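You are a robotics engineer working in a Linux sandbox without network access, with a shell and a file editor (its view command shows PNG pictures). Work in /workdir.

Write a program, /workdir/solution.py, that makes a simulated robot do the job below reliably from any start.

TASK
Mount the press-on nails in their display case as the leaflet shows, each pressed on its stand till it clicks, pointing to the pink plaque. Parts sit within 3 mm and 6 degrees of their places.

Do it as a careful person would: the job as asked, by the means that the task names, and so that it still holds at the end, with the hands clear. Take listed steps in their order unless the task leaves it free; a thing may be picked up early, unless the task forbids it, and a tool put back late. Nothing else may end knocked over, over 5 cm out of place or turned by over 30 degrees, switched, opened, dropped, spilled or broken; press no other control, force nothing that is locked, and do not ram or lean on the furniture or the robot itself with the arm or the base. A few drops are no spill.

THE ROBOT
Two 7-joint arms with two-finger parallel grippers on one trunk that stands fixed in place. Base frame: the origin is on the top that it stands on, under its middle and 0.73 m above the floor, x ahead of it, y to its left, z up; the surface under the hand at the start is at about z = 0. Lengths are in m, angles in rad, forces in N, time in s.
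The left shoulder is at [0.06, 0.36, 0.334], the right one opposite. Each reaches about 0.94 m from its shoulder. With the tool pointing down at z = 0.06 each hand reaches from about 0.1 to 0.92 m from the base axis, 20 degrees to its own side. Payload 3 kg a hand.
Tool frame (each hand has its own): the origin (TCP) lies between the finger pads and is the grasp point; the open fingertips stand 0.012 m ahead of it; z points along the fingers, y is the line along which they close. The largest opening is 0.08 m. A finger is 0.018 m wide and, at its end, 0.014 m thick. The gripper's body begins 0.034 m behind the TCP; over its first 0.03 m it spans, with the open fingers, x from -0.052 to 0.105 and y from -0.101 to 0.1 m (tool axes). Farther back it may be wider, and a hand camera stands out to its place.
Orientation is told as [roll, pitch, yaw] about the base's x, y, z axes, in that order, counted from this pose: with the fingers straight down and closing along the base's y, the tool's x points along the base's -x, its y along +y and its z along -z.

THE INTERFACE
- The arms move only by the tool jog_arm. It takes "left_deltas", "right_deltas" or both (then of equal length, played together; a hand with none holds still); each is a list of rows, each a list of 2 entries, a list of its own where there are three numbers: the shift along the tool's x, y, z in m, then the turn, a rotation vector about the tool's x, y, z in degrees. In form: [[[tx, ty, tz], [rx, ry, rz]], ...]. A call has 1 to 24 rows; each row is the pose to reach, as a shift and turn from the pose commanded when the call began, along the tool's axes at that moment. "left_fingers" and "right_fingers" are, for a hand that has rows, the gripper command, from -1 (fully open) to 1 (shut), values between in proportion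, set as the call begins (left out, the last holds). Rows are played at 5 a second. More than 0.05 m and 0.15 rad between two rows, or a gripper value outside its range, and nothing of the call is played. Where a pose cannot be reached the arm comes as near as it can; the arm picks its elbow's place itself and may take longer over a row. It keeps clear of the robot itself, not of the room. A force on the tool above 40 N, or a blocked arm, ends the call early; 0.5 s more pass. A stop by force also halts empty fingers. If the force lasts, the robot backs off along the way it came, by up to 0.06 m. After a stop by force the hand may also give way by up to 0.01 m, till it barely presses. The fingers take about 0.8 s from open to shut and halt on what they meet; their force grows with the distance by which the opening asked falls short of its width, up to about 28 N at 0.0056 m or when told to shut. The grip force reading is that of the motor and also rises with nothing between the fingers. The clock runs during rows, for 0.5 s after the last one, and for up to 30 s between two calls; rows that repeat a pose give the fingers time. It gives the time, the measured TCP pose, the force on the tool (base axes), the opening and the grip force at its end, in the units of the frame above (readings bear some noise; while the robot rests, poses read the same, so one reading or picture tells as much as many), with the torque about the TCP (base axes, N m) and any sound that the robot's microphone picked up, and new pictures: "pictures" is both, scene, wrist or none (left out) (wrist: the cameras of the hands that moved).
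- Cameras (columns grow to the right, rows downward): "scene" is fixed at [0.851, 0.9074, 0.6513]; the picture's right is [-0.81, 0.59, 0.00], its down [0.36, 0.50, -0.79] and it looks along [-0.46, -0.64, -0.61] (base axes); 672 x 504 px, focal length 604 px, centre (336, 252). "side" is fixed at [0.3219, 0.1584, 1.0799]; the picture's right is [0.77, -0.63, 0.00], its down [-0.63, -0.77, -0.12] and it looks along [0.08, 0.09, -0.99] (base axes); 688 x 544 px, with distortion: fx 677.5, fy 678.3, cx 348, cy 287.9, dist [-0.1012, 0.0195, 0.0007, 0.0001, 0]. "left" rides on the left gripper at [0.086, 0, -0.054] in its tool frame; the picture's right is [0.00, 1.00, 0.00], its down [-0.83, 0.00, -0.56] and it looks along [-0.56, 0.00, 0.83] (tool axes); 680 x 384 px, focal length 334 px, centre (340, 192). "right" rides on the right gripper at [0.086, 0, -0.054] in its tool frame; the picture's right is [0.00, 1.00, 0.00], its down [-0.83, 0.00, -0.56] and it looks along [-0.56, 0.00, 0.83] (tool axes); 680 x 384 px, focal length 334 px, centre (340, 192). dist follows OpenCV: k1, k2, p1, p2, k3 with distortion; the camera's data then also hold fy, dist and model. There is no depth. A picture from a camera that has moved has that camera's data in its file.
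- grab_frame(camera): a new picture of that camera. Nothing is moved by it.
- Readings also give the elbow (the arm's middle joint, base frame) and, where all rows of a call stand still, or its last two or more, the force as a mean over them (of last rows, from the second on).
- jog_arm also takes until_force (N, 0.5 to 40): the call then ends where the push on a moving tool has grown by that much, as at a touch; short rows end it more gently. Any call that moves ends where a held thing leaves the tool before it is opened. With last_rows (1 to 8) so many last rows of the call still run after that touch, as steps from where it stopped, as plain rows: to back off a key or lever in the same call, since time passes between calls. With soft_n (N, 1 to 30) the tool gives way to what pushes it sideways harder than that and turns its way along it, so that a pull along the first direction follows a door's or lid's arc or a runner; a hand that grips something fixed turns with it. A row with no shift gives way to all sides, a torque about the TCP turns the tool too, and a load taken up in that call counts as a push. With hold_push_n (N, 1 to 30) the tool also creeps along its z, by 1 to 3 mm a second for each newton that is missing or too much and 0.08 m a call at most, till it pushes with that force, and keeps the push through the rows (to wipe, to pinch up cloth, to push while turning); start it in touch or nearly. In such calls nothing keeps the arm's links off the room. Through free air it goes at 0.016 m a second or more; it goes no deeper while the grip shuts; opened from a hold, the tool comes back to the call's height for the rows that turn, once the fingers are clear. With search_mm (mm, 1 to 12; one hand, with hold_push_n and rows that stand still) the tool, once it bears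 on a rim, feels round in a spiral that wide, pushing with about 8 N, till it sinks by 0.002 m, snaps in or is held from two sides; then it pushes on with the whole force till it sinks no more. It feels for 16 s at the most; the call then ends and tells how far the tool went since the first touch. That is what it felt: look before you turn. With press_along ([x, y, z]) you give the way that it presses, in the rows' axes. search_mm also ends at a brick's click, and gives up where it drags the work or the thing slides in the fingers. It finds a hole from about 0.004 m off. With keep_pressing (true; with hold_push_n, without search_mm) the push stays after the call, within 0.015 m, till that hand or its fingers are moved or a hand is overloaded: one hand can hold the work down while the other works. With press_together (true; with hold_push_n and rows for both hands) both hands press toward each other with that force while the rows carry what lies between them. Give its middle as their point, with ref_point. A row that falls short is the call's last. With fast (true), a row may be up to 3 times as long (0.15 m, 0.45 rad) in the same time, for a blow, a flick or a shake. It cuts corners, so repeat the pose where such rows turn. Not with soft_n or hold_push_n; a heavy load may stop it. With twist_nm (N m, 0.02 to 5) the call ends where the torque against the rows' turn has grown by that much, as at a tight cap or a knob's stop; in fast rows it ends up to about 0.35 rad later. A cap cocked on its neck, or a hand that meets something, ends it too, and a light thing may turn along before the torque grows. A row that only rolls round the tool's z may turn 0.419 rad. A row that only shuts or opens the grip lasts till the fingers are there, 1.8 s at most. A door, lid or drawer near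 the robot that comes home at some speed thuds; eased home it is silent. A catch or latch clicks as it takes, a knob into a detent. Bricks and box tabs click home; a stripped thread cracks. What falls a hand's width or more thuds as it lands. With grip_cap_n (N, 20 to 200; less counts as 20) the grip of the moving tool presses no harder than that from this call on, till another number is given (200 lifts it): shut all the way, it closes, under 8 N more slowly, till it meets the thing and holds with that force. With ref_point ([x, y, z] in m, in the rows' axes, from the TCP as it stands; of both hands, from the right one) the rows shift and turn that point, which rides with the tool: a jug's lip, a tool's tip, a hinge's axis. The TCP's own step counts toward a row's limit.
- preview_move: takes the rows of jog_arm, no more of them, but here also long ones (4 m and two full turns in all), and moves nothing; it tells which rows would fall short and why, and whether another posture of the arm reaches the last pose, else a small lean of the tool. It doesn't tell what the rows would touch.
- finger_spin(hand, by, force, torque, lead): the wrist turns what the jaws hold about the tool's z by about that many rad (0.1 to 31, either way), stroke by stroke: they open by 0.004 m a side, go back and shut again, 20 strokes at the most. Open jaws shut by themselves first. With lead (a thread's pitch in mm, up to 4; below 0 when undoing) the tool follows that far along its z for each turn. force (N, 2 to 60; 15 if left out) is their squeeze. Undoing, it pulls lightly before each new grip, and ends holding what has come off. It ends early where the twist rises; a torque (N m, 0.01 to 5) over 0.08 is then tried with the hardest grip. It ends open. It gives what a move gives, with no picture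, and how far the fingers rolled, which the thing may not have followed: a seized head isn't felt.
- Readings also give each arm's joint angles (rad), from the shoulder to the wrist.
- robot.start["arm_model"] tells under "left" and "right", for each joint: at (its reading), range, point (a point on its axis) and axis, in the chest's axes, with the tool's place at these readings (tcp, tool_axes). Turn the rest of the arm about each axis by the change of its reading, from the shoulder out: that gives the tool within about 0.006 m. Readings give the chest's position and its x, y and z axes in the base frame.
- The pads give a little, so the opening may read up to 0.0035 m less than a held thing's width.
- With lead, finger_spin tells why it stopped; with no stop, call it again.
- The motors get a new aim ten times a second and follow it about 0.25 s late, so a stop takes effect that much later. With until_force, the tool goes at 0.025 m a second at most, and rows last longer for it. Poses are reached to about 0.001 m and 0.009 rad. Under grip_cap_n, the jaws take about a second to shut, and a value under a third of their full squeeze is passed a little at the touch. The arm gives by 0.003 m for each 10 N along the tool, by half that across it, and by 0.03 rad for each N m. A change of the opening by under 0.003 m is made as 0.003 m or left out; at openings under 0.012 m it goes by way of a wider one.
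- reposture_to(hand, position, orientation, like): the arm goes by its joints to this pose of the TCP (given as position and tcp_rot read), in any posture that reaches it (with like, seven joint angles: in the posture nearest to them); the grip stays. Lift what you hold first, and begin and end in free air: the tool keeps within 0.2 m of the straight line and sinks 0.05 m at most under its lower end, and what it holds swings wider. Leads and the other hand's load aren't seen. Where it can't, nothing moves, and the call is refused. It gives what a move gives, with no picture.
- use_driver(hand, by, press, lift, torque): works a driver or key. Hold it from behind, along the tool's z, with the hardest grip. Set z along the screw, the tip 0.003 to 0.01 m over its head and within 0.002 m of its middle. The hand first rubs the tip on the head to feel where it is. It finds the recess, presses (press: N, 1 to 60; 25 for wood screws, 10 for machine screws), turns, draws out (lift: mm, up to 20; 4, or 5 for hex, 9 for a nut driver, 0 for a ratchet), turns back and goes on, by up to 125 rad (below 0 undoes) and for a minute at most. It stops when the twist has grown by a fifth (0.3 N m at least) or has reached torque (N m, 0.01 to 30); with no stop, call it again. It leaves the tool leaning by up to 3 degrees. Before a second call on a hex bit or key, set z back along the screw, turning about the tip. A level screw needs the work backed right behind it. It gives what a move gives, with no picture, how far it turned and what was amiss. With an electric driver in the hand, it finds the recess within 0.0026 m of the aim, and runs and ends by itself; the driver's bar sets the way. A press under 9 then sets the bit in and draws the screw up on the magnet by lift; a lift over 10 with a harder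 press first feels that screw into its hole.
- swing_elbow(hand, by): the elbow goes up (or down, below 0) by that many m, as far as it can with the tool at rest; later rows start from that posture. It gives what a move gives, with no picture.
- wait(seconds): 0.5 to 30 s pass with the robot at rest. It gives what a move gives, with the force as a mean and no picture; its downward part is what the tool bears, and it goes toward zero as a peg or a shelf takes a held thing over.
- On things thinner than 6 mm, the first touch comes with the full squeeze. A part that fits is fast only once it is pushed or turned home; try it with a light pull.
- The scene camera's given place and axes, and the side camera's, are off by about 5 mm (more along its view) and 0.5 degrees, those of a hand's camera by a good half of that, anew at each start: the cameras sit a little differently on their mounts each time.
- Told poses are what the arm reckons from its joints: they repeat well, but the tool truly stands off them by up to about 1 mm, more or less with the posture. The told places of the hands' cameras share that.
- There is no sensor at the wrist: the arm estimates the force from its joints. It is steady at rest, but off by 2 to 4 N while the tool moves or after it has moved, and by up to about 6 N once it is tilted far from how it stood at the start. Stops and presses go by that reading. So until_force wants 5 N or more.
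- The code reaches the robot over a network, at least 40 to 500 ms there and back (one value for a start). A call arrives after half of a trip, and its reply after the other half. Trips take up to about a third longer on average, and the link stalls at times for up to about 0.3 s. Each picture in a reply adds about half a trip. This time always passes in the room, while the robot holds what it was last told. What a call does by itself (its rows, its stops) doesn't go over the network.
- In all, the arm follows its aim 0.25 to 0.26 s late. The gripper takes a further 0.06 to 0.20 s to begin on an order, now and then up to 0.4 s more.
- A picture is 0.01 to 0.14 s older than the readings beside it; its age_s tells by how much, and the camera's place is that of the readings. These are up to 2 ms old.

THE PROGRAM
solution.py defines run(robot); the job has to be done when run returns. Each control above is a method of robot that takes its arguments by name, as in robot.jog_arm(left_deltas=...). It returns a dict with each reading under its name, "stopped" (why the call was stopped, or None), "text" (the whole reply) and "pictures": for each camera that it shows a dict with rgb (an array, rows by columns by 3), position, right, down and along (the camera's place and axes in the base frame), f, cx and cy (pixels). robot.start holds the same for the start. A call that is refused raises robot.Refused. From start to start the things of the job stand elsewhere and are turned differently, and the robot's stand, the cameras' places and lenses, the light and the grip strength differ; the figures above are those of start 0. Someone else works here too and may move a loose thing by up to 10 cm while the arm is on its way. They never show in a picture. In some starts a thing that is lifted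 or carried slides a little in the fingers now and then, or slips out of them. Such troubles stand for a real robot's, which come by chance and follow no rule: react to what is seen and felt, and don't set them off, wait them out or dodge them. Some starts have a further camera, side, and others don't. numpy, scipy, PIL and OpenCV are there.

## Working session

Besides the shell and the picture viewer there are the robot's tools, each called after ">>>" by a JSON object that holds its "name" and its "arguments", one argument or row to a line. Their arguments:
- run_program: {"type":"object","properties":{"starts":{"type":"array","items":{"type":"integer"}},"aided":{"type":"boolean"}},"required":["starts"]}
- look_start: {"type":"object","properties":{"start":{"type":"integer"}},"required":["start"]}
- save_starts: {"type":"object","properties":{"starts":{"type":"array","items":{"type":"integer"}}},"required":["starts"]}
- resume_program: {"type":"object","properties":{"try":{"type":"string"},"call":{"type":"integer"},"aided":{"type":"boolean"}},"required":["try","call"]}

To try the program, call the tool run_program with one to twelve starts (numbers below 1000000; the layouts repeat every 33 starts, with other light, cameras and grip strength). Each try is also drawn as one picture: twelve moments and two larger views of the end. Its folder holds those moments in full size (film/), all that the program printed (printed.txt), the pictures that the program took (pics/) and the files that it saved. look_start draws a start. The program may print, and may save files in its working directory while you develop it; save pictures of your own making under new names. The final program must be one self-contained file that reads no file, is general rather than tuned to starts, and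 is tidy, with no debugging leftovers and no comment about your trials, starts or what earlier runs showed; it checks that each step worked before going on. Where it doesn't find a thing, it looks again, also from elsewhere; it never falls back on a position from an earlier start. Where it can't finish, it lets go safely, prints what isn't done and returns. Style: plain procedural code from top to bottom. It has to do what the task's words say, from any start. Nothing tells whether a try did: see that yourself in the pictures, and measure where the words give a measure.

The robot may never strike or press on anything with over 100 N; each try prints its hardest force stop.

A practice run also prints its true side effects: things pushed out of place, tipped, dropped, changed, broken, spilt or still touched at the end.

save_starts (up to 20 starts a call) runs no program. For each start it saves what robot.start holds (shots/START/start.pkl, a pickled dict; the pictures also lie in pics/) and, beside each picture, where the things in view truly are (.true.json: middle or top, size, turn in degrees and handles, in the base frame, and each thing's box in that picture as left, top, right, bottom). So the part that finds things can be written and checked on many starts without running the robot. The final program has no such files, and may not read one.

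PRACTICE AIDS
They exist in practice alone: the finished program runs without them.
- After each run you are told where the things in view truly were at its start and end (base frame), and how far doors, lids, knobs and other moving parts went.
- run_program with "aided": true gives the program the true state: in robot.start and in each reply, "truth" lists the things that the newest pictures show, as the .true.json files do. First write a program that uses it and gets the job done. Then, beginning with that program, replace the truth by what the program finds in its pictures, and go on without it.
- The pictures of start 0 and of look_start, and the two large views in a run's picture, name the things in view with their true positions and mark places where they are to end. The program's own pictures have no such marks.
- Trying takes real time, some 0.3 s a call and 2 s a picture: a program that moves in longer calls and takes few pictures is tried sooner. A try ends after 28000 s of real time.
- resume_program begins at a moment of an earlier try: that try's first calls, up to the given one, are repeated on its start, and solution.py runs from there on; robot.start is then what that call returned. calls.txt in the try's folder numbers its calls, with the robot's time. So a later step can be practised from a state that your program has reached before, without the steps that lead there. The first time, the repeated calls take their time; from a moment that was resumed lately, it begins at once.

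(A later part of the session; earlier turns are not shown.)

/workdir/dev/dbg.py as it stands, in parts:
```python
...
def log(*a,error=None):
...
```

>>> {"name": "run_program", "arguments": {
  "starts": [13,29,32,11],
  "aided": true
}}

```text
start 13: the program ran to its end; ended at 413 s after 295 calls; force stops 0; side effects: none; picture: runs/025_start13/film.png
truly, at the start (base frame, m): nail display base middle [0.346, 0.247, 0.011], turned -136.0 degrees; nail stand middle [0.494, 0.365, 0.023], turned -130.0 degrees; nail stand middle [0.238, 0.283, 0.023], turned 176.0 degrees; nail stand middle [0.545, 0.406, 0.023], turned 39.0 degrees; nail stand middle [0.301, 0.329, 0.023], turned 111.0 degrees; nail stand middle [0.352, 0.362, 0.023], turned -56.0 degrees; clear cover middle [0.502, 0.195, 0.034], turned 64.0 degrees; red nail tip middle [0.144, 0.127, 0.03], turned -156.0 degrees; blue nail tip middle [0.052, 0.185, 0.03], turned -156.0 degrees; white nail tip middle [0.126, 0.214, 0.03], turned 24.0 degrees; purple nail tip middle [0.106, 0.107, 0.03], turned 24.0 degrees; green nail tip middle [0.088, 0.201, 0.031], turned -156.0 degrees; leaflet middle [0.607, 0.016, 0.133], turned -137.0 degrees
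truly, at the end (base frame, m): nail display base middle [0.347, 0.247, 0.011], turned -136.0 degrees; nail stand middle [0.374, 0.274, 0.037], turned -174.0 degrees; nail stand middle [0.347, 0.248, 0.037], turned 153.0 degrees; nail stand middle [0.401, 0.301, 0.037], turned -31.0 degrees; nail stand middle [0.292, 0.194, 0.037], turned 43.0 degrees; nail stand middle [0.32, 0.221, 0.037], turned -102.0 degrees; clear cover middle [0.344, 0.258, 0.055], turned -134.0 degrees; red nail tip middle [0.4, 0.302, 0.058], turned -136.0 degrees; blue nail tip middle [0.372, 0.275, 0.058], turned -135.0 degrees; white nail tip middle [0.345, 0.249, 0.058], turned -137.0 degrees; purple nail tip middle [0.318, 0.223, 0.058], turned -135.0 degrees; green nail tip middle [0.291, 0.196, 0.058], turned -136.0 degrees; nail drying block middle [0.109, 0.154, 0.016], turned -156.0 degrees; leaflet middle [0.607, 0.016, 0.133], turned -137.0 degrees
red the right hand fell short: out of reach; blue the right hand fell short: out of reach; white the right hand fell short: out of reach; purple the right hand fell short: out of reach; green the right hand fell short: out of reach; cover the base isn't where it was; calls 295 pics 78 real 483 cpu 41

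start 29: the program ran to its end; ended at 428 s after 265 calls; force stops 0; side effects: none; picture: runs/025_start29/film.png
truly, at the start (base frame, m): nail display base middle [0.446, 0.242, 0.011], turned -29.0 degrees; nail stand middle [0.536, 0.472, 0.023], turned 82.0 degrees; nail stand middle [0.486, 0.417, 0.023], turned -175.0 degrees; nail stand middle [0.254, 0.283, 0.023], turned -132.0 degrees; nail stand middle [0.567, 0.34, 0.023], turned 104.0 degrees; nail stand middle [0.435, 0.435, 0.023], turned 13.0 degrees; clear cover middle [0.311, 0.009, 0.034], turned -135.0 degrees; red nail tip middle [0.196, 0.047, 0.03], turned -172.0 degrees; blue nail tip middle [0.122, 0.127, 0.03], turned -172.0 degrees; white nail tip middle [0.202, 0.135, 0.03], turned 8.0 degrees; purple nail tip middle [0.153, 0.037, 0.03], turned 8.0 degrees; green nail tip middle [0.162, 0.133, 0.031], turned -172.0 degrees; leaflet middle [0.696, 0.108, 0.133], turned -123.0 degrees
truly, at the end (base frame, m): nail display base middle [0.436, 0.243, 0.011], turned -29.0 degrees; nail stand middle [0.369, 0.28, 0.037], turned 7.0 degrees; nail stand middle [0.435, 0.243, 0.037], turned -131.0 degrees; nail stand middle [0.502, 0.206, 0.037], turned -137.0 degrees; nail stand middle [0.402, 0.261, 0.037], turned 28.0 degrees; nail stand middle [0.469, 0.224, 0.037], turned 39.0 degrees; clear cover middle [0.43, 0.236, 0.054], turned 150.0 degrees; red nail tip middle [0.368, 0.278, 0.058], turned -29.0 degrees; blue nail tip middle [0.401, 0.259, 0.058], turned -30.0 degrees; white nail tip middle [0.202, 0.135, 0.03], turned 8.0 degrees; purple nail tip middle [0.468, 0.222, 0.058], turned -29.0 degrees; green nail tip middle [0.502, 0.205, 0.058],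 turned -29.0 degrees; leaflet middle [0.696, 0.108, 0.133], turned -123.0 degrees; nail polish bottle middle [0.265, -0.4, 0.037], turned -149.0 degrees; nail drying block middle [0.169, 0.082, 0.016], turned -172.0 degrees; nail polish bottle middle [0.209, -0.506, 0.037], turned -128.0 degrees
stand 3 the left hand fell short: out of reach; red the right hand fell short: out of reach; blue the right hand fell short: out of reach; purple the left hand fell short: out of reach; green the right hand fell short: out of reach; cover the base isn't where it was; calls 265 pics 73 real 497 cpu 37

start 32: the program ran to its end; ended at 477 s after 262 calls; force stops 0; side effects: none; picture: runs/025_start32/film.png
truly, at the start (base frame, m): nail display base middle [0.349, 0.226, 0.011], turned 41.0 degrees; nail stand middle [0.489, 0.343, 0.023], turned -16.0 degrees; nail stand middle [0.247, 0.304, 0.023], turned -47.0 degrees; nail stand middle [0.379, 0.403, 0.023], turned 137.0 degrees; nail stand middle [0.353, 0.335, 0.023], turned -42.0 degrees; nail stand middle [0.456, 0.218, 0.023], turned -38.0 degrees; clear cover middle [0.482, 0.078, 0.034], turned 27.0 degrees; red nail tip middle [0.269, -0.055, 0.03], turned -148.0 degrees; blue nail tip middle [0.17, -0.011, 0.03], turned -148.0 degrees; white nail tip middle [0.239, 0.028, 0.03], turned 32.0 degrees; purple nail tip middle [0.234, -0.081, 0.03], turned 32.0 degrees; green nail tip middle [0.204, 0.01, 0.031], turned -148.0 degrees; leaflet middle [0.635, -0.033, 0.133], turned -136.0 degrees
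truly, at the end (base frame, m): nail display base middle [0.349, 0.224, 0.011], turned 42.0 degrees; nail stand middle [0.349, 0.224, 0.037], turned -19.0 degrees; nail stand middle [0.406, 0.274, 0.037], turned 101.0 degrees; nail stand middle [0.377, 0.25, 0.037], turned 134.0 degrees; nail stand middle [0.325, 0.202, 0.039], turned -173.0 degrees; nail stand middle [0.292, 0.174, 0.037], turned 117.0 degrees; clear cover middle [0.342, 0.226, 0.055], turned -138.0 degrees; red nail tip middle [0.293, 0.173, 0.058], turned 41.0 degrees; blue nail tip middle [0.3, 0.191, 0.024], turned 20.0 degrees; white nail tip middle [0.239, 0.028, 0.03], turned 32.0 degrees; purple nail tip middle [0.378, 0.248, 0.058], turned 43.0 degrees; green nail tip middle [0.473, 0.146, 0.003], turned -32.0 degrees; nail drying block middle [0.231, -0.034, 0.016], turned -148.0 degrees; leaflet middle [0.635, -0.033, 0.133], turned -136.0 degrees
red the right hand fell short: out of reach; blue the right hand fell short: out of reach; white the white is out of reach; purple the left hand fell short: out of reach; green the green slipped out of the fingers; cover the base isn't where it was; calls 262 pics 71 real 546 cpu 41

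start 11: the program ran to its end; ended at 325 s after 190 calls; force stops 0; side effects: none; picture: runs/025_start11/film.png
truly, at the start (base frame, m): nail display base middle [0.232, -0.148, 0.011], turned -77.0 degrees; nail stand middle [0.293, -0.415, 0.023], turned -27.0 degrees; nail stand middle [0.331, 0.018, 0.023], turned 30.0 degrees; nail stand middle [0.439, -0.096, 0.023], turned 106.0 degrees; nail stand middle [0.379, -0.309, 0.023], turned 164.0 degrees; nail stand middle [0.388, -0.24, 0.023], turned 121.0 degrees; clear cover middle [0.552, -0.237, 0.034], turned -43.0 degrees; red nail tip middle [0.46, -0.396, 0.03], turned -61.0 degrees; blue nail tip middle [0.412, -0.494, 0.03], turned -61.0 degrees; white nail tip middle [0.376, -0.423, 0.03], turned 119.0 degrees; purple nail tip middle [0.485, -0.432, 0.03], turned 119.0 degrees; green nail tip middle [0.393, -0.459, 0.031], turned -61.0 degrees; leaflet middle [0.652, -0.049, 0.133], turned -40.0 degrees; nail drying block middle [0.438, -0.434, 0.016], turned -61.0 degrees
truly, at the end (base frame, m): nail display base middle [0.232, -0.148, 0.011], turned -77.0 degrees; nail stand middle [0.312, -0.318, 0.007], turned 87.0 degrees; nail stand middle [0.237, -0.069, 0.027], turned 101.0 degrees; nail stand middle [0.358, -0.198, 0.023], turned -112.0 degrees; nail stand middle [0.253, -0.141, 0.029], turned 103.0 degrees; nail stand middle [0.263, -0.178, 0.027], turned 103.0 degrees; clear cover middle [0.316, -0.145, 0.036], turned 91.0 degrees; red nail tip middle [0.257, -0.065, 0.029], turned -79.0 degrees; blue nail tip middle [0.412, -0.494, 0.03], turned -61.0 degrees; white nail tip middle [0.376, -0.423, 0.03], turned 119.0 degrees; purple nail tip middle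 [0.53, -0.485, 0.003], turned -153.0 degrees; green nail tip middle [0.393, -0.459, 0.031], turned -61.0 degrees; nail drying block middle [0.438, -0.434, 0.016], turned -61.0 degrees; leaflet middle [0.652, -0.049, 0.133], turned -40.0 degrees
stand 1 the stand 1 slipped out of the fingers; stand 4 the left arm refuses a posture; red the right hand fell short: out of reach; white the white is out of reach; purple the right arm refuses a posture; cover the base isn't where it was; calls 190 pics 55 real 353 cpu 37
```

```bash
cd /workdir; cat > dev/lg.sh <<'E'
#!/bin/bash
# lg.sh run pattern before after : compact log excerpt
grep -E -B${3:-0} -A${4:-0} -m${5:-99} "$2" runs/$1/log.txt | sed -E "s/'(left|right)_//g; s/jog_arm/jog/; s/reposture_to/rep/; s/; the commanded pose is now the measured one//; s/, /,/g" | cut -c1-${W:-330}
E
chmod +x dev/lg.sh; dev/lg.sh 025_start13 "TROUBLE red" 48 0; dev/lg.sh 025_start13 "plan cover" 0 40
```

```text
# confirm base agreement 0.62 moved [0.3 -0.2 -0.0 mm -0.0 0.0 0.1 deg] | err -1.2 -0.4 5.7 yaw -0 tilt 0 true tilt 0
136 jog r {deltas': (2,[[-0.0003,-0.0,0.013],[0.0586,-0.1101,-0.0965]])} -> 199.7 [0.2909,0.1936,0.0497] [0.0,-0.007,-2.377] F [-0.5,-2.7,-0.3] w 0.0109 [1.129,0.607,0.045,2.005,-0.044,0.538,-2.702] []
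137 jog r {deltas': (7,[[0.0001,-0.0,0.018],[0.0,0.0,0.0]]),'until_force': 7} -> 201.4 [0.2915,0.194,0.039] [0.0,-0.007,-2.377] F [-2.3,-0.4,1.3] w 0.0109 [1.126,0.634,0.047,1.995,-0.051,0.522,-2.698] ["stopped in row 6 (right hand): the force on the tool changed by as much as was asked; the commanded pose now lies on the row's 
# lowered [-0.2 -0.3 1.5 mm -0.1 -0.1 -0.0 deg]
138 jog r {deltas': (2,[[0.0,0.0,0.0],[0.0,0.0,0.0]]),fingers': 0.528} -> 202.6 [0.2915,0.194,0.0389] [0.0,-0.007,-2.377] F [-2.4,-0.2,0.8] w 0.0189 [1.126,0.634,0.047,1.995,-0.051,0.52,-2.698] []
139 jog r {deltas': (5,[[-0.0001,-0.0,-0.02],[0.0,0.0,0.0]])} -> 204.2 [0.2912,0.1942,0.0588] [0.0,-0.007,-2.377] F [-1.3,-0.5,0.6] w 0.0189 [1.117,0.586,0.056,2.009,-0.052,0.553,-2.697] []
140 jog r {deltas': (5,[[-0.0005,0.0,-0.07],[0.0,0.0,0.0]])} -> 205.7 [0.2915,0.194,0.1285] [0.0,-0.007,-2.379] F [-1.5,-2.0,-1.5] w 0.0189 [1.091,0.443,0.086,2.026,-0.052,0.681,-2.697] []
141 picture 43 right
# mounted stand 4 agreement 0.51 [1.7 0.4 0.0 mm -0.0 -0.0 0.0 deg] | err -1.0 -1.1 -1.1 yaw 0 tilt 0 true tilt 0
# DONE stand 4
# plan red right cost 1.4 lean 0.00
142 rep r {'position': [0.145,0.124,0.121],'like': [0.751,0.263,0.614,2.421,-0.304,0.524,-0.368]} -> 210.0 [0.1451,0.1243,0.1216] [-0.002,-0.003,1.988] F [-1.4,-2.5,-0.7] w 0.0189 [0.749,0.262,0.614,2.424,-0.305,0.518,-0.374] []
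143 jog r {deltas': (2,[[0.0,0.0,0.0],[0.0,0.0,0.0]]),fingers': 0.358} -> 211.0 [0.1451,0.1244,0.1215] [-0.002,-0.003,1.979] F [-0.9,-2.9,-1.0] w 0.0259 [0.75,0.262,0.613,2.424,-0.304,0.518,-0.365] []
144 picture 44 right
# confirm red agreement 0.84 moved [-0.7 -0.8 -0.0 mm 0.0 0.0 0.0 deg] | err 0.2 0.2 0.3 yaw -0 tilt 0 true tilt 0
145 jog r {deltas': (6,[[-0.0008,-0.0007,0.07],[0.0014,0.0208,-0.033]])} -> 213.0 [0.1445,0.1251,0.0515] [-0.002,-0.002,1.979] F [-1.5,-1.1,-1.1] w 0.0259 [0.876,0.456,0.449,2.379,-0.522,0.393,-0.208] []
146 picture 45 right
# confirm red agreement 0.88 moved [-0.1 -0.0 0.1 mm -0.0 0.0 -0.2 deg] | err 0.3 0.3 0.4 yaw -1 tilt 0 true tilt 0
147 jog r {deltas': (6,[[-0.0001,-0.0001,0.0199],[0.0016,-0.0185,0.2092]]),'until_force': 12} -> 215.0 [0.1451,0.1257,0.0314] [-0.002,-0.002,1.979] F [-2.2,-2.8,-0.5] w 0.0259 [0.915,0.508,0.4,2.358,-0.569,0.36,-0.173] []
# before grip [0.2 0.1 0.0 mm -0.1 0.1 -0.0 deg]
148 jog r {deltas': (2,[[0.0,0.0,0.0],[0.0,0.0,0.0]]),fingers': 1.0} -> 216.2 [0.1451,0.1257,0.0314] [-0.002,-0.002,1.979] F [-2.3,-2.8,-0.4] w 0.0152 [0.915,0.51,0.4,2.358,-0.569,0.36,-0.173] []
# after grip [0.2 0.1 0.0 mm -0.1 0.1 -0.0 deg] 0.0152
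149 jog r {deltas': (5,[[-0.0,-0.0,-0.012],[0.0,0.0,0.0]])} -> 217.8 [0.1452,0.1255,0.0432] [-0.002,-0.002,1.981] F [-1.9,-2.3,-0.8] w 0.0152 [0.89,0.476,0.429,2.37,-0.541,0.38,-0.195] []
150 jog r {deltas': (5,[[-0.0,-0.0,-0.078],[0.0,0.0,0.0]])} -> 219.3 [0.1454,0.1253,0.1213] [-0.002,-0.002,1.979] F [-1.3,-1.9,-1.8] w 0.0152 [0.742,0.267,0.621,2.419,-0.312,0.524,-0.36] []
151 picture 46 right
# in hand red agreement 0.56 moved [-0.0 0.4 -0.0 mm -0.1 -0.7 0.1 deg] | err -0.1 -0.4 0.3 yaw -0 tilt 1 true tilt 1
# carry cost 0.3
152 rep r {'position': [0.4,0.3,0.148],'like': [1.071,0.8,0.035,1.349,-0.039,0.977,-1.218]} -> 222.1 [0.4,0.2999,0.1485] [-0.017,0.004,2.335] F [-1.7,-0.9,-0.5] w 0.0152 [1.049,0.803,0.065,1.347,-0.066,0.979,-1.204] []
153 picture 47 right
# in hand red agreement 0.71 moved [-0.0 -0.3 0.0 mm -1.0 0.2 -0.2 deg] | err -0.2 0.2 0.5 yaw -0 tilt 1 true tilt 0
# confirm base agreement 0.56 moved [-0.4 0.2 1.1 mm 0.0 -0.0 -0.0 deg] | err -0.7 -0.3 6.7 yaw -0 tilt 0 true tilt 0
154 jog r {deltas': (5,[[0.0004,0.0007,0.064],[-0.2329,1.0411,-0.1975]])} -> 224.0 [0.4007,0.2994,0.0842] [-0.018,0.021,2.334] F [0.0,-1.4,0.0] w 0.0152 [1.054,0.909,0.059,1.33,-0.093,0.895,-1.185] []
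155 picture 48 right
# in hand red agreement 0.69 moved [-0.0 0.0 0.0 mm -0.1 0.1 0.0 deg] | err 0.6 -0.3 0.2 yaw -0 tilt 0 true tilt 1
# confirm base agreement 0.53 moved [-0.0 0.1 0.2 mm 0.0 -0.1 0.1 deg] | err -0.6 -0.3 7.0 yaw -0 tilt 0 true tilt 0
156 jog r {deltas': (2,[[-0.0004,0.0001,0.0129],[-0.1617,0.1141,-0.0463]])} -> 225.4 [0.4009,0.2994,0.0717] [-0.012,0.019,2.34] F [-0.6,-1.8,1.5] w 0.0152 [1.051,0.934,0.063,1.319,-0.094,0.887,-1.192] []
157 jog r {deltas': (5,[[-0.0003,0.0001,0.012],[0.0,0.0,0.0]])} -> 227.0 [0.401,0.2996,0.0602] [-0.012,0.019,2.34] F [-0.3,-1.0,0.8] w 0.0152 [1.051,0.956,0.063,1.311,-0.096,0.873,-1.19] []
# press 0.012 [-0.1 0.1 0.6 mm -0.1 0.2 0.1 deg] [-0.3,-1.0,0.8] None
158 jog r {deltas': (2,[[-0.0,0.0,0.0015],[0.0,0.0,0.0]])} -> 228.0 [0.4012,0.2998,0.0601] [-0.012,0.019,2.34] F [-0.6,-1.4,2.8] w 0.0152 [1.051,0.956,0.065,1.309,-0.096,0.873,-1.19] []
# press 0.0135 [-0.1 0.4 0.5 mm -0.1 0.2 0.1 deg] [-0.6,-1.4,2.8] None
159 jog r {deltas': (2,[[-0.0,0.0,0.0015],[0.0,0.0,0.0]])} -> 229.0 [0.4014,0.3004,0.0602] [-0.014,0.018,2.34] F [-1.7,-2.3,4.1] w 0.0152 [1.051,0.958,0.065,1.306,-0.096,0.873,-1.19] []
# press 0.015 [0.2 1.0 0.6 mm -0.2 0.2 0.1 deg] [-1.7,-2.3,4.1] None
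160 jog r {deltas': (2,[[-0.0,0.0,0.0015],[0.0,0.0,0.0]])} -> 229.9 [0.4015,0.3004,0.0601] [-0.016,0.018,2.339] F [-2.0,-2.1,8.1] w 0.0152 [1.051,0.958,0.065,1.309,-0.096,0.869,-1.19] []
# press 0.0165 [0.1 1.1 0.5 mm -0.3 0.2 0.0 deg] [-2.0,-2.1,8.1] None
161 jog r {deltas': (4,[[0.0,0.0012,0.0065],[-0.3224,0.2409,0.0464]])} -> 231.3 [0.4016,0.3008,0.0591] [-0.012,0.019,2.339] F [-1.5,-5.7,16.9] w 0.0152 [1.051,0.963,0.065,1.3,-0.098,0.874,-1.189] ['heard: snap']
# press 0.018 [0.4 1.4 -0.5 mm -0.1 0.2 0.0 deg] [-1.5,-5.7,16.9] snap
162 jog r {deltas': (2,[[0.0,0.0,0.0],[0.0,0.0,0.0]]),fingers': 0.42} -> 233.0 [0.4017,0.3007,0.0591] [-0.012,0.019,2.339] F [-1.0,-1.3,0.6] w 0.0232 [1.051,0.963,0.066,1.302,-0.099,0.874,-1.189] []
163 jog r {deltas': (6,[[0.0004,-0.0002,-0.02],[0.0,0.0,0.0]])} -> 234.7 [0.4002,0.2989,0.0685] [-0.009,0.028,2.339] F [-2.3,-2.7,-1.7] w 0.0232 [1.051,0.941,0.065,1.316,-0.105,0.89,-1.183] []
# TROUBLE red the right hand fell short: out of reach
# plan cover right cost 0.6 lean 0.00
280 rep r {'position': [0.501,0.194,0.146],'like': [0.924,0.697,-0.031,1.534,0.025,0.911,-0.218]} -> 393.7 [0.5013,0.1937,0.1455] [0.0,0.0,1.098] F [-0.9,-1.7,-1.3] w 0.0295 [0.902,0.698,-0.007,1.534,0.007,0.909,-0.204] []
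281 jog r {deltas': (2,[[0.0,0.0,0.0],[0.0,0.0,0.0]]),fingers': -0.9} -> 395.1 [0.5012,0.1938,0.1461] [0.0,-0.002,1.1] F [-2.5,-1.4,-0.8] w 0.0759 [0.904,0.696,-0.007,1.534,0.005,0.909,-0.204] []
282 picture 74 right
# confirm cover agreement 0.61 moved [1.7 -0.2 -0.1 mm 0.0 0.0 0.6 deg] | err -0.2 0.2 -0.2 yaw -0 tilt 0 true tilt 0
283 jog r {deltas': (5,[[-0.0017,-0.0002,0.0551],[-0.0005,0.0016,-0.65]])} -> 396.9 [0.5021,0.1951,0.0905] [0.0,0.0,1.114] F [-1.8,-0.7,-0.6] w 0.0759 [0.897,0.794,0.002,1.52,-0.002,0.827,-0.215] []
284 picture 75 right
# confirm cover agreement 0.65 moved [0.4 -0.2 -0.2 mm -0.0 0.0 -0.0 deg] | err 0.1 0.4 -0.4 yaw -0 tilt 0 true tilt 0
285 jog r {deltas': (10,[[-0.0004,-0.0002,0.0352],[0.0043,0.014,0.0142]]),'until_force': 12} -> 399.7 [0.5025,0.1954,0.0554] [0.0,0.0,1.114] F [-3.1,0.3,-0.2] w 0.0759 [0.895,0.86,0.003,1.501,-0.003,0.78,-0.213] []
# before grip [0.1 0.4 -0.2 mm 0.0 0.0 0.0 deg]
286 jog r {deltas': (2,[[0.0,0.0,0.0],[0.0,0.0,0.0]]),fingers': 1.0} -> 401.6 [0.5025,0.1954,0.0554] [0.002,-0.002,1.114] F [-2.6,-0.2,0.0] w 0.054 [0.894,0.86,0.005,1.501,-0.003,0.778,-0.215] []
# after grip [0.1 0.4 -0.2 mm 0.1 0.1 0.0 deg] 0.054
287 jog r {deltas': (5,[[0.0,-0.0,-0.012],[0.0,0.0,0.0]])} -> 403.2 [0.5025,0.1954,0.0676] [0.002,0.0,1.114] F [-2.3,-2.5,-2.8] w 0.054 [0.894,0.836,0.005,1.51,-0.005,0.796,-0.213] []
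288 jog r {deltas': (5,[[0.0,-0.0,-0.078],[0.0,0.0,0.0]])} -> 404.8 [0.5026,0.195,0.1461] [0.002,0.0,1.114] F [-1.5,-0.4,-2.7] w 0.054 [0.887,0.703,0.014,1.522,-0.01,0.916,-0.211] []
289 picture 76 right
# in hand cover agreement 0.07 moved [-0.0 0.0 0.0 mm -0.0 0.1 0.0 deg] | err 0.4 -0.0 -0.7 yaw -0 tilt 0 true tilt 0
# carry cost 0.0
290 rep r {'position': [0.533,0.172,0.157],'like': [0.877,0.691,-0.039,1.513,0.023,0.938,-0.313]} -> 406.0 [0.5326,0.1718,0.1573] [-0.002,0.0,1.147] F [-0.9,-1.6,-2.0] w 0.054 [0.833,0.691,0.014,1.511,-0.012,0.937,-0.295] []
291 rep r {'position': [0.347,0.248,0.16],'like': [1.11,0.57,0.024,1.711,-0.022,0.866,-2.768]} -> 410.0 [0.3466,0.2476,0.1599] [0.007,-0.005,-2.372] F [-0.1,-2.8,-2.0] w 0.054 [1.056,0.574,0.086,1.709,-0.066,0.871,-2.74] []
292 picture 77 right
# in hand cover agreement 0.15 moved [-0.0 -0.0 0.0 mm 0.0 -0.0 0.0 deg] | err -0.2 -0.6 -0.9 yaw 0 tilt 0 true tilt 0
# confirm base agreement 0.00 moved [0.0 0.0 0.0 mm 0.0 0.0 0.0 deg] | err -0.2 0.4 6.9 yaw 0 tilt 0 true tilt 0
# TROUBLE cover the base isn't where it was
293 jog r {deltas': (2,[[0.0,0.0,0.0],[0.0,0.0,0.0]]),fingers': -0.6} -> 411.5 [0.3468,0.2476,0.1601] [0.005,-0.005,-2.374] F [-0.7,-2.5,-0.4] w 0.064 [1.056,0.572,0.086,1.709,-0.066,0.871,-2.74] ['heard: thud']
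294 jog r {deltas': (3,[[-0.0002,0.0002,-0.0398],[0.0,0.0,0.0]])} -> 412.7 [0.3465,0.2473,0.2002] [0.005,-0.005,-2.374] F [-1.1,-3.3,-1.5] w 0.064 [1.045,0.515,0.099,1.693,-0.065,0.944,-2.74] []
295 picture 78 right
```

```bash
cd /workdir; cat runs/025*/log.txt | grep -o -E '\[["'"'"'](stopped|row|the|fell|heard|[a-z]+ ).*' | sed -E 's/[0-9]+(\.[0-9]+)?/N/g; s/left|right/H/g' | sort | uniq -c | sort -rn | cut -c1-420; ls runs/025_start13/pics | tail -8; grep -h -m2 -A0 "as much as was asked" runs/025_start13/calls.txt | cut -c1-600; head -c 600 runs/025_start13/calls.txt; for s in 29 32 11; do echo; dev/lg.sh 025_start$s "REFUSED" 0 0 2; done
```

```text
     18 ["stopped in row N (H hand): the force on the tool changed by as much as was asked; the commanded pose now lies on the row's line, as far along as the tool got"]
     12 ['heard: snap']
      4 ['the H tool went since the first touch: [-N, N, -N]', 'stopped in row N (H hand): it sank and bears again, or is held from two sides; the commanded pose is now the measured one']
      2 ['heard: thud']
      1 ['the H tool went since the first touch: [N, N, -N]']
      1 ['the H tool went since the first touch: [N, -N, -N]', 'stopped in row N (H hand): it sank and bears again, or is held from two sides; the commanded pose is now the measured one']
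      1 ['the H tool went since the first touch: [-N, N, -N]']
      1 ['the H tool went since the first touch: [-N, -N, -N]', 'stopped in row N (H hand): it sank and bears again, or is held from two sides; the commanded pose is now the measured one']
      1 ['stopped (H hand): the held thing H the tool; the commanded pose is now the measured one']
      1 ['heard: thud', 'stopped (H hand): the held thing H the tool; the commanded pose is now the measured one']
320_right.json
320_right.png
326_right.json
326_right.png
329_right.json
329_right.png
332_right.json
332_right.png
1 1.6 s jog_arm
2 3.4 s reposture_to
3 5.6 s reposture_to
4 7.2 s reposture_to
5 9.6 s reposture_to
6 12.0 s jog_arm
7 12.0 s grab_frame
8 13.8 s jog_arm
9 13.9 s grab_frame
10 15.4 s jog_arm
11 15.5 s grab_frame
12 16.9 s reposture_to
13 17.0 s grab_frame
14 18.6 s reposture_to
15 18.7 s grab_frame
16 20.8 s reposture_to
17 20.8 s grab_frame
18 22.7 s reposture_to
19 22.8 s grab_frame
20 27.0 s reposture_to
21 27.1 s grab_frame
22 29.9 s reposture_to
23 29.9 s grab_frame
24 31.9 s reposture_to
25 31.9 s grab_frame
26 50.6 s reposture_to
27 52.0 s jog_arm
28 52.1 s grab_frame
29 53.8 s jog_arm


124 rep {'position': [0.25,-0.222,0.129],'like': [0.851,0.719,0.397,1.588,0.037,1.28,0.632]} REFUSED it found no way there; nothing moved
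125 rep {'position': [0.25,-0.222,0.129],'like': [0.851,0.719,0.397,1.588,0.037,1.28,0.632]} REFUSED it found no way there; nothing moved
```

```bash
cd /workdir; python3 - <<'E'
import glob,cv2,numpy as np
f=sorted(glob.glob('runs/025_start13/pics/*.png'))[-5:-1]
ims=[cv2.imread(x) for x in f]
cv2.imwrite('dev/a.png',np.vstack([np.hstack(ims[:2]),np.hstack(ims[2:])]))
E
```

```text
(no output)
```

View /workdir/dev/a.png

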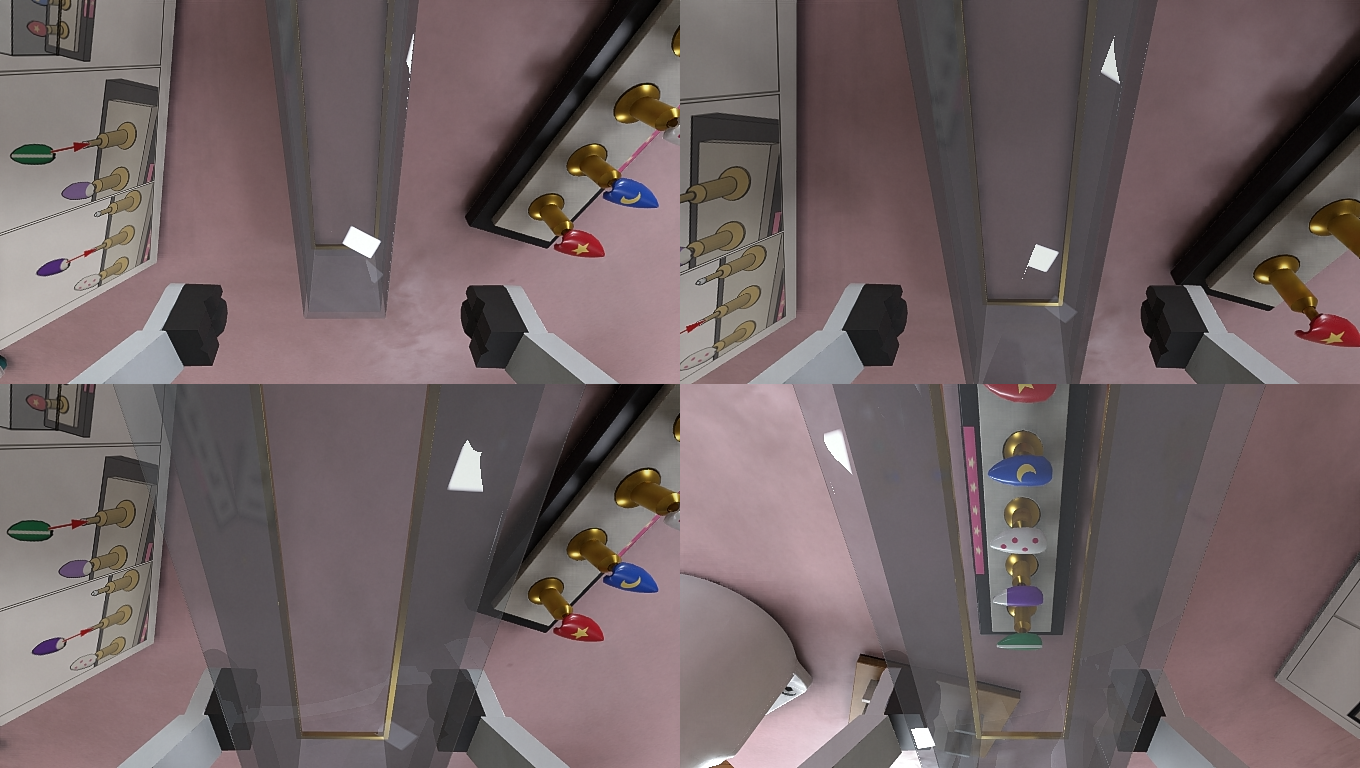

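```bash
cd /workdir; grep -h -o -E "[^'\"]*(short|could not|cannot)[^'\"]*" runs/0*/log.txt | grep -v -E "TROUBLE|Trouble" | sed -E 's/[0-9]+(\.[0-9]+)?/N/g; s/left|right/H/g' | sort | uniq -c | sort -rn | head -5 | cut -c1-300; for s in 13 29 32 11; do echo == $s; grep -E "^# (press|before grip|in hand|plan (red|blue|white|purple|green)|TROUBLE)" runs/025_start$s/log.txt | awk '/plan/{on=1} on' | awk '/press/{p=$0; next} {if(p){print p; p=""} print}' | grep -v cover | sed -E 's/agreement/ag/; s/ (mm|deg)//g; s/^# //' | awk '/in hand/{c++; if(c%3!=0) next} /plan/{c=0} 1' | cut -c1-130; done
```

```text
      2 s body; short by N m and N rad)
== 13
plan red right cost 1.4 lean 0.00
before grip [0.2 0.1 0.0 -0.1 0.1 -0.0]
in hand red ag 0.69 moved [-0.0 0.0 0.0 -0.1 0.1 0.0] | err 0.6 -0.3 0.2 yaw -0 tilt 0 true tilt 1
press 0.018 [0.4 1.4 -0.5 -0.1 0.2 0.0] [-1.5, -5.7, 16.9] snap
TROUBLE red the right hand fell short: out of reach
plan blue right cost 2.3 lean 0.00
before grip [-0.5 -0.0 0.5 -0.1 -0.1 -0.1]
in hand blue ag 0.65 moved [-0.0 0.0 0.0 -0.2 -0.1 0.0] | err -1.1 1.0 -1.2 yaw 0 tilt 0 true tilt 2
press 0.018 [0.5 1.3 -0.7 -0.4 0.0 -0.4] [-1.4, -3.4, 18.3] snap
TROUBLE blue the right hand fell short: out of reach
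plan white right cost 2.6 lean 0.15
before grip [0.1 -0.2 -0.2 0.0 -0.1 0.3]
in hand white ag 0.33 moved [0.0 -0.5 -0.0 0.0 -2.2 0.0] | err 0.2 0.2 0.7 yaw 1 tilt 2 true tilt 2
press 0.0165 [-0.9 -1.3 0.7 0.5 -0.1 -0.1] [-4.0, -5.9, 18.8] snap
TROUBLE white the right hand fell short: out of reach
plan purple right cost 1.9 lean 0.00
before grip [-0.3 -0.0 -0.3 0.0 -0.1 0.0]
in hand purple ag 0.35 moved [-0.0 -0.0 -0.0 -0.1 -0.2 0.1] | err 0.6 0.2 0.2 yaw -0 tilt 0 true tilt 1
press 0.018 [0.6 1.3 -0.9 -0.3 0.1 -0.0] [-2.2, -3.6, 23.8] snap
TROUBLE purple the right hand fell short: out of reach
plan green right cost 1.3 lean 0.00
before grip [-0.4 0.2 -0.3 -0.0 0.0 0.3]
in hand green ag 0.66 moved [0.0 -0.4 0.1 -1.4 -1.7 0.8] | err -0.6 0.7 -1.2 yaw -0 tilt 2 true tilt 2
press 0.018 [0.9 0.7 -1.3 -0.2 0.1 -0.3] [-3.3, -3.6, 19.8] snap
TROUBLE green the right hand fell short: out of reach
before grip [0.1 0.4 -0.2 0.0 0.0 0.0]
== 29
plan red right cost 1.9 lean 0.15
before grip [-0.2 0.1 -0.3 -0.0 0.0 0.2]
in hand red ag 0.41 moved [-0.0 -0.0 0.0 -0.0 -0.4 0.1] | err -0.3 -0.8 -1.1 yaw -1 tilt 0 true tilt 1
press 0.018 [-0.3 0.3 -0.9 -0.2 -0.5 0.1] [-0.7, -6.2, 16.7] snap
TROUBLE red the right hand fell short: out of reach
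plan blue right cost 1.5 lean 0.00
before grip [0.6 0.2 0.2 -0.2 -0.2 0.2]
in hand blue ag 0.71 moved [0.0 0.0 0.0 0.1 -1.2 0.5] | err -0.2 -0.5 0.3 yaw 1 tilt 1 true tilt 1
press 0.018 [0.6 -0.1 -0.4 -0.2 0.4 -0.3] [-0.6, -4.3, 27.2] snap
TROUBLE blue the right hand fell short: out of reach
plan purple left cost 4.1 lean 0.45
before grip [-0.1 -0.2 0.2 -0.2 -0.1 -0.1]
in hand purple ag 0.52 moved [-0.0 0.0 0.0 -0.1 -0.4 -0.1] | err 0.7 1.0 0.3 yaw 0 tilt 0 true tilt 2
press 0.0165 [0.9 0.9 0.3 -0.2 0.0 -0.1] [-4.1, -0.7, 25.7] snap
TROUBLE purple the left hand fell short: out of reach
plan green right cost 1.4 lean 0.00
plan green right cost 1.4 lean 0.00
before grip [0.7 -0.1 0.3 0.1 -0.0 0.1]
in hand green ag 0.62 moved [-0.0 -0.0 0.0 -0.1 -0.6 -0.0] | err -1.0 -0.3 -0.2 yaw -1 tilt 0 true tilt 1
press 0.018 [-0.9 0.1 -0.4 -0.0 -0.3 -0.1] [-2.4, -4.7, 26.0] snap
TROUBLE green the right hand fell short: out of reach
before grip [0.2 -0.1 -0.3 0.0 -0.1 0.3]
== 32
plan red right cost 1.5 lean 0.00
before grip [-0.3 0.2 0.1 -0.1 -0.0 -0.1]
in hand red ag 0.65 moved [0.0 0.1 0.0 0.2 -0.3 0.6] | err -0.4 0.3 0.1 yaw 1 tilt 1 true tilt 1
press 0.018 [0.8 1.2 -1.0 -0.2 0.3 -0.0] [-1.7, -0.3, 20.7] snap
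TROUBLE red the right hand fell short: out of reach
plan blue right cost 2.1 lean 0.00
before grip [-0.3 -0.1 -0.3 0.0 -0.1 -0.1]
in hand blue ag 0.58 moved [0.0 -0.0 -0.0 0.0 0.6 -0.2] | err 0.1 -0.8 -0.9 yaw -1 tilt 1 true tilt 0
TROUBLE blue the right hand fell short: out of reach
TROUBLE white the white is out of reach
plan purple left cost 1.2 lean 0.15
before grip [0.2 -0.2 0.6 0.0 -0.2 -0.0]
in hand purple ag 0.43 moved [-0.0 0.3 0.0 -0.4 -5.3 -0.3] | err 0.7 0.6 1.0 yaw -1 tilt 5 true tilt 8
press 0.0165 [0.5 -0.4 -0.3 0.1 0.2 0.1] [-1.1, 1.9, 13.6] snap
TROUBLE purple the left hand fell short: out of reach
plan green left cost 1.0 lean 0.00
before grip [-0.1 0.0 0.2 -0.6 0.1 -0.1]
TROUBLE green the green slipped out of the fingers
before grip [-0.1 0.3 0.0 0.0 -0.0 0.1]
== 11
plan red right cost 1.4 lean 0.15
before grip [0.4 -0.1 0.1 -0.0 0.0 0.0]
in hand red ag 0.77 moved [0.0 -0.0 0.0 0.1 -0.1 0.1] | err -1.0 -0.5 -0.1 yaw 0 tilt 0 true tilt 0
press 0.0165 [1.5 -0.8 -1.0 0.1 0.2 -0.1] [0.3, -2.9, 23.3] snap
TROUBLE red the right hand fell short: out of reach
TROUBLE white the white is out of reach
plan purple right cost 2.7 lean 0.15
before grip [0.0 -0.1 -0.3 0.2 0.1 -0.2]
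TROUBLE purple the right arm refuses a posture
before grip [-0.1 -0.2 0.4 0.0 -0.0 -0.2]
```

```bash
cd /workdir; W=260 dev/lg.sh 025_start29 "TROUBLE stand 3" 14 0; echo; W=260 dev/lg.sh 025_start32 "TROUBLE blue" 16 0; echo;  grep -E "^# (lowered|searched|mounted|plan stand|TROUBLE stand)" runs/025_start32/log.txt | cut -c1-120; W=300 dev/lg.sh 025_start11 "REFUSED" 2 0
```

```text
78 picture 26 left
# in hand stand 3 agreement 0.58 moved [0.0 -0.0 -0.0 mm 0.0 -0.1 -0.0 deg] | err 1.3 1.2 0.5 yaw 0 tilt 0 true tilt 0
# confirm base agreement 0.55 moved [-0.6 -0.6 0.1 mm -0.0 -0.0 0.0 deg] | err -0.3 1.1 6.8 yaw 1 tilt 0 true tilt 0
79 jog l {deltas': (5,[[0.001,-0.0001,0.0649],[0.0272,0.0745,-0.0211]])} -> 126.7 [0.4448,0.2428,0.0645] [-0.002,-0.002,0.29] F [0.3,-1.0,-0.6] w 0.0107 [0.077,0.211,0.182,2.702,-0.164,0.232,0.703] []
80 picture 27 left
# in hand stand 3 agreement 0.58 moved [-0.2 -0.0 0.0 mm -0.1 0.0 0.0 deg] | err 1.5 1.0 -0.6 yaw 0 tilt 0 true tilt 0
# confirm base agreement 0.46 moved [-0.1 0.0 0.0 mm -0.0 -0.0 -0.0 deg] | err -0.3 1.1 6.8 yaw 1 tilt 0 true tilt 0
81 jog l {deltas': (2,[[-0.0001,0.0001,0.013],[-0.0177,-0.0066,0.0013]])} -> 128.3 [0.4451,0.2432,0.0511] [-0.002,-0.002,0.29] F [1.0,-0.4,0.5] w 0.0107 [0.099,0.26,0.15,2.691,-0.197,0.195,0.73] []
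82 jog l {deltas': (8,[[0.0,-0.0,0.018],[0.0,0.0,0.0]]),'until_force': 7} -> 129.9 [0.4459,0.2433,0.0448] [-0.003,-0.003,0.29] F [2.2,-1.3,0.9] w 0.0109 [0.112,0.283,0.134,2.684,-0.211,0.175,0.738] ["stopped in row 5 (left hand): the force on the tool changed 
# lowered [1.0 -0.1 5.4 mm -0.2 0.1 0.2 deg]
83 jog l {deltas': (3,[[0.0,0.0,0.0],[0.0,0.0,0.0]]),'hold_push_n': 8,'search_mm': 4,'press_along': [0.002,-0.001,1.0]} -> 145.6 [0.4368,0.2451,0.0379] [0.002,-0.007,0.283] F [1.8,-9.6,9.0] w 0.0111 [0.152,0.293,0.094,2.705,-0.232,0.143,0.754] ['the left tool 
# searched [-7.2 -4.4 -1.4 mm 0.1 0.3 -0.2 deg]
84 jog l {deltas': (2,[[0.0,0.0,0.0],[0.0,0.0,0.0]]),fingers': 0.522} -> 147.3 [0.4366,0.2451,0.0378] [0.004,-0.007,0.283] F [0.7,-0.5,0.2] w 0.0191 [0.152,0.293,0.094,2.705,-0.232,0.143,0.756] []
85 jog l {deltas': (6,[[-0.0001,0.0,-0.02],[0.0,0.0,0.0]])} -> 149.2 [0.4353,0.248,0.0545] [0.008,0.0,0.283] F [-0.3,-0.9,-1.8] w 0.0191 [0.108,0.23,0.141,2.723,-0.19,0.199,0.714] []
# TROUBLE stand 3 the left hand fell short: out of reach

183 jog r {deltas': (5,[[0.0001,-0.0,-0.078],[0.0,0.0,0.0]])} -> 345.8 [0.1704,-0.0121,0.1209] [0.0,0.002,2.119] F [-1.0,1.0,-2.1] w 0.0126 [1.157,-0.072,0.113,2.838,0.019,0.375,-0.867] []
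184 picture 52 right
# in hand blue agreement 0.59 moved [0.0 0.1 0.0 mm -1.2 0.3 0.3 deg] | err 0.2 0.8 -0.9 yaw -0 tilt 1 true tilt 1
# carry cost 0.3
185 rep r {'position': [0.32,0.199,0.149],'like': [1.44,0.457,-0.321,1.97,0.231,0.733,1.832]} -> 350.9 [0.32,0.1993,0.1499] [0.007,0.019,-0.848] F [-1.5,-0.3,0.2] w 0.0126 [1.419,0.454,-0.298,1.97,0.216,0.733,1.836] []
186 picture 53 right
# in hand blue agreement 0.48 moved [0.0 0.1 -0.0 mm 0.2 0.4 -0.1 deg] | err 0.4 -0.3 0.1 yaw -0 tilt 0 true tilt 1
# confirm base agreement 0.50 moved [-0.3 0.1 -0.3 mm 0.0 -0.0 -0.1 deg] | err -0.3 0.0 6.9 yaw -1 tilt 0 true tilt 0
187 jog r {deltas': (5,[[-0.0012,-0.0008,0.0653],[-0.361,-0.1409,-0.0838]])} -> 353.4 [0.3197,0.1988,0.0839] [0.01,0.019,-0.852] F [-1.2,1.4,-0.8] w 0.0126 [1.386,0.579,-0.253,1.969,0.264,0.607,1.808] []
188 picture 54 right
# in hand blue agreement 0.58 moved [0.0 -0.0 -0.0 mm 0.0 0.6 -0.2 deg] | err 0.1 -0.8 -0.9 yaw -1 tilt 1 true tilt 0
# confirm base agreement 0.47 moved [0.1 -0.2 -0.1 mm 0.0 0.0 -0.1 deg] | err -0.1 -0.1 6.8 yaw -1 tilt 0 true tilt 0
189 jog r {deltas': (2,[[-0.0004,-0.0001,0.0131],[-0.5901,0.0357,-0.0856]])} -> 355.3 [0.3206,0.1993,0.0723] [0.026,0.019,-0.852] F [0.3,1.3,4.3] w 0.0126 [1.382,0.602,-0.246,1.97,0.271,0.567,1.803] []
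190 jog r {deltas': (6,[[0.0001,-0.0005,0.001],[0.1049,-0.0774,-0.0962]])} -> 357.3 [0.3206,0.1994,0.0723] [0.028,0.019,-0.852] F [-0.4,1.4,4.7] w 0.0126 [1.382,0.602,-0.246,1.972,0.271,0.564,1.803] []
191 jog r {deltas': (5,[[0.0,-0.0006,0.001],[0.1966,-0.0773,-0.0962]])} -> 359.1 [0.3201,0.1994,0.0721] [0.025,0.014,-0.852] F [1.3,1.8,5.4] w 0.0126 [1.386,0.604,-0.25,1.969,0.265,0.572,1.81] []
192 jog r {deltas': (6,[[-0.0002,-0.0003,0.0008],[0.0589,0.1517,-0.0905]])} -> 361.1 [0.3201,0.199,0.072] [0.023,0.021,-0.843] F [0.8,1.5,5.5] w 0.0126 [1.377,0.602,-0.241,1.97,0.271,0.571,1.796] []
# TROUBLE blue the right hand fell short: out of reach

# plan stand 3 right cost 0.7 lean 0.00
# lowered [-0.5 -0.3 6.6 mm -0.0 0.0 -0.0 deg]
# searched [1.6 0.9 -0.4 mm 0.2 0.2 -0.0 deg]
# mounted stand 3 agreement 0.38 [0.6 -1.2 0.0 mm -0.0 0.0 0.0 deg] | err 0.8 0.8 0.3 yaw 0 tilt 0 true tilt 0
# plan stand 4 right cost 1.1 lean 0.00
# lowered [0.7 0.3 5.3 mm -0.0 0.1 -0.1 deg]
# searched [3.4 0.6 3.4 mm -0.1 0.1 0.6 deg]
# mounted stand 4 agreement 0.43 [-0.0 -1.1 0.0 mm -0.0 0.0 -0.0 deg] | err -5.0 -2.3 -1.4 yaw 0 tilt 0 true tilt 22
# plan stand 1 left cost 0.9 lean 0.25
# lowered [0.8 0.0 0.8 mm -0.0 0.0 -0.3 deg]
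# mounted stand 1 agreement 0.33 [0.6 -0.3 0.0 mm 0.0 -0.0 0.0 deg] | err 0.0 -0.5 0.3 yaw 0 tilt 0 true tilt 0
# plan stand 2 left cost 0.8 lean 0.25
# lowered [1.5 0.2 6.7 mm 0.0 -0.2 0.2 deg]
# searched [1.8 0.1 -0.7 mm 0.1 0.1 0.1 deg]
# mounted stand 2 agreement 0.32 [0.4 -0.4 0.0 mm 0.0 0.0 -0.0 deg] | err 0.5 -0.9 0.3 yaw 0 tilt 0 true tilt 0
# plan stand 0 right cost 1.6 lean 0.25
# lowered [-0.1 0.3 0.7 mm -0.0 0.0 0.4 deg]
# mounted stand 0 agreement 0.44 [0.4 -0.4 0.0 mm -0.0 -0.0 0.0 deg] | err -0.7 0.0 0.4 yaw 0 tilt 0 true tilt 0
# carry cost 0.2
123 rep l {'position': [0.38,-0.334,0.101],'like': [0.724,1.004,0.58,1.304,-0.57,0.877,-2.211]} -> 223.0 [0.3802,-0.3348,0.1017] [0.106,0.064,2.679] F [-0.2,1.3,1.1] w 0.0112 [0.738,0.998,0.559,1.304,-0.545,0.871,-2.224] []
124 rep {'position': [0.25,-0.222,0.129],'like': [0.851,0.719,0.397,1.588,0.037,1.28,0.632]} REFUSED it found no way there; nothing moved
125 rep {'position': [0.25,-0.222,0.129],'like': [0.851,0.719,0.397,1.588,0.037,1.28,0.632]} REFUSED it found no way there; nothing moved
126 rep {'position': [0.25,-0.222,0.129],'like': [0.851,0.719,0.397,1.588,0.037,1.28,0.632]} REFUSED it found no way there; nothing moved
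--
# in hand purple agreement 0.47 moved [-0.0 0.1 0.0 mm -0.3 0.8 -1.0 deg] | err -1.4 -0.0 -0.2 yaw -1 tilt 1 true tilt 1
# carry cost 2.2
168 rep {'position': [0.24,-0.186,0.149],'like': [1.59,-0.122,-0.574,2.753,2.684,-0.433,1.182]} REFUSED it found no way there; nothing moved
169 rep {'position': [0.24,-0.186,0.149],'like': [1.59,-0.122,-0.574,2.753,2.684,-0.433,1.182]} REFUSED it found no way there; nothing moved
170 rep {'position': [0.24,-0.186,0.149],'like': [1.59,-0.122,-0.574,2.753,2.684,-0.433,1.182]} REFUSED it found no way there; nothing moved
```

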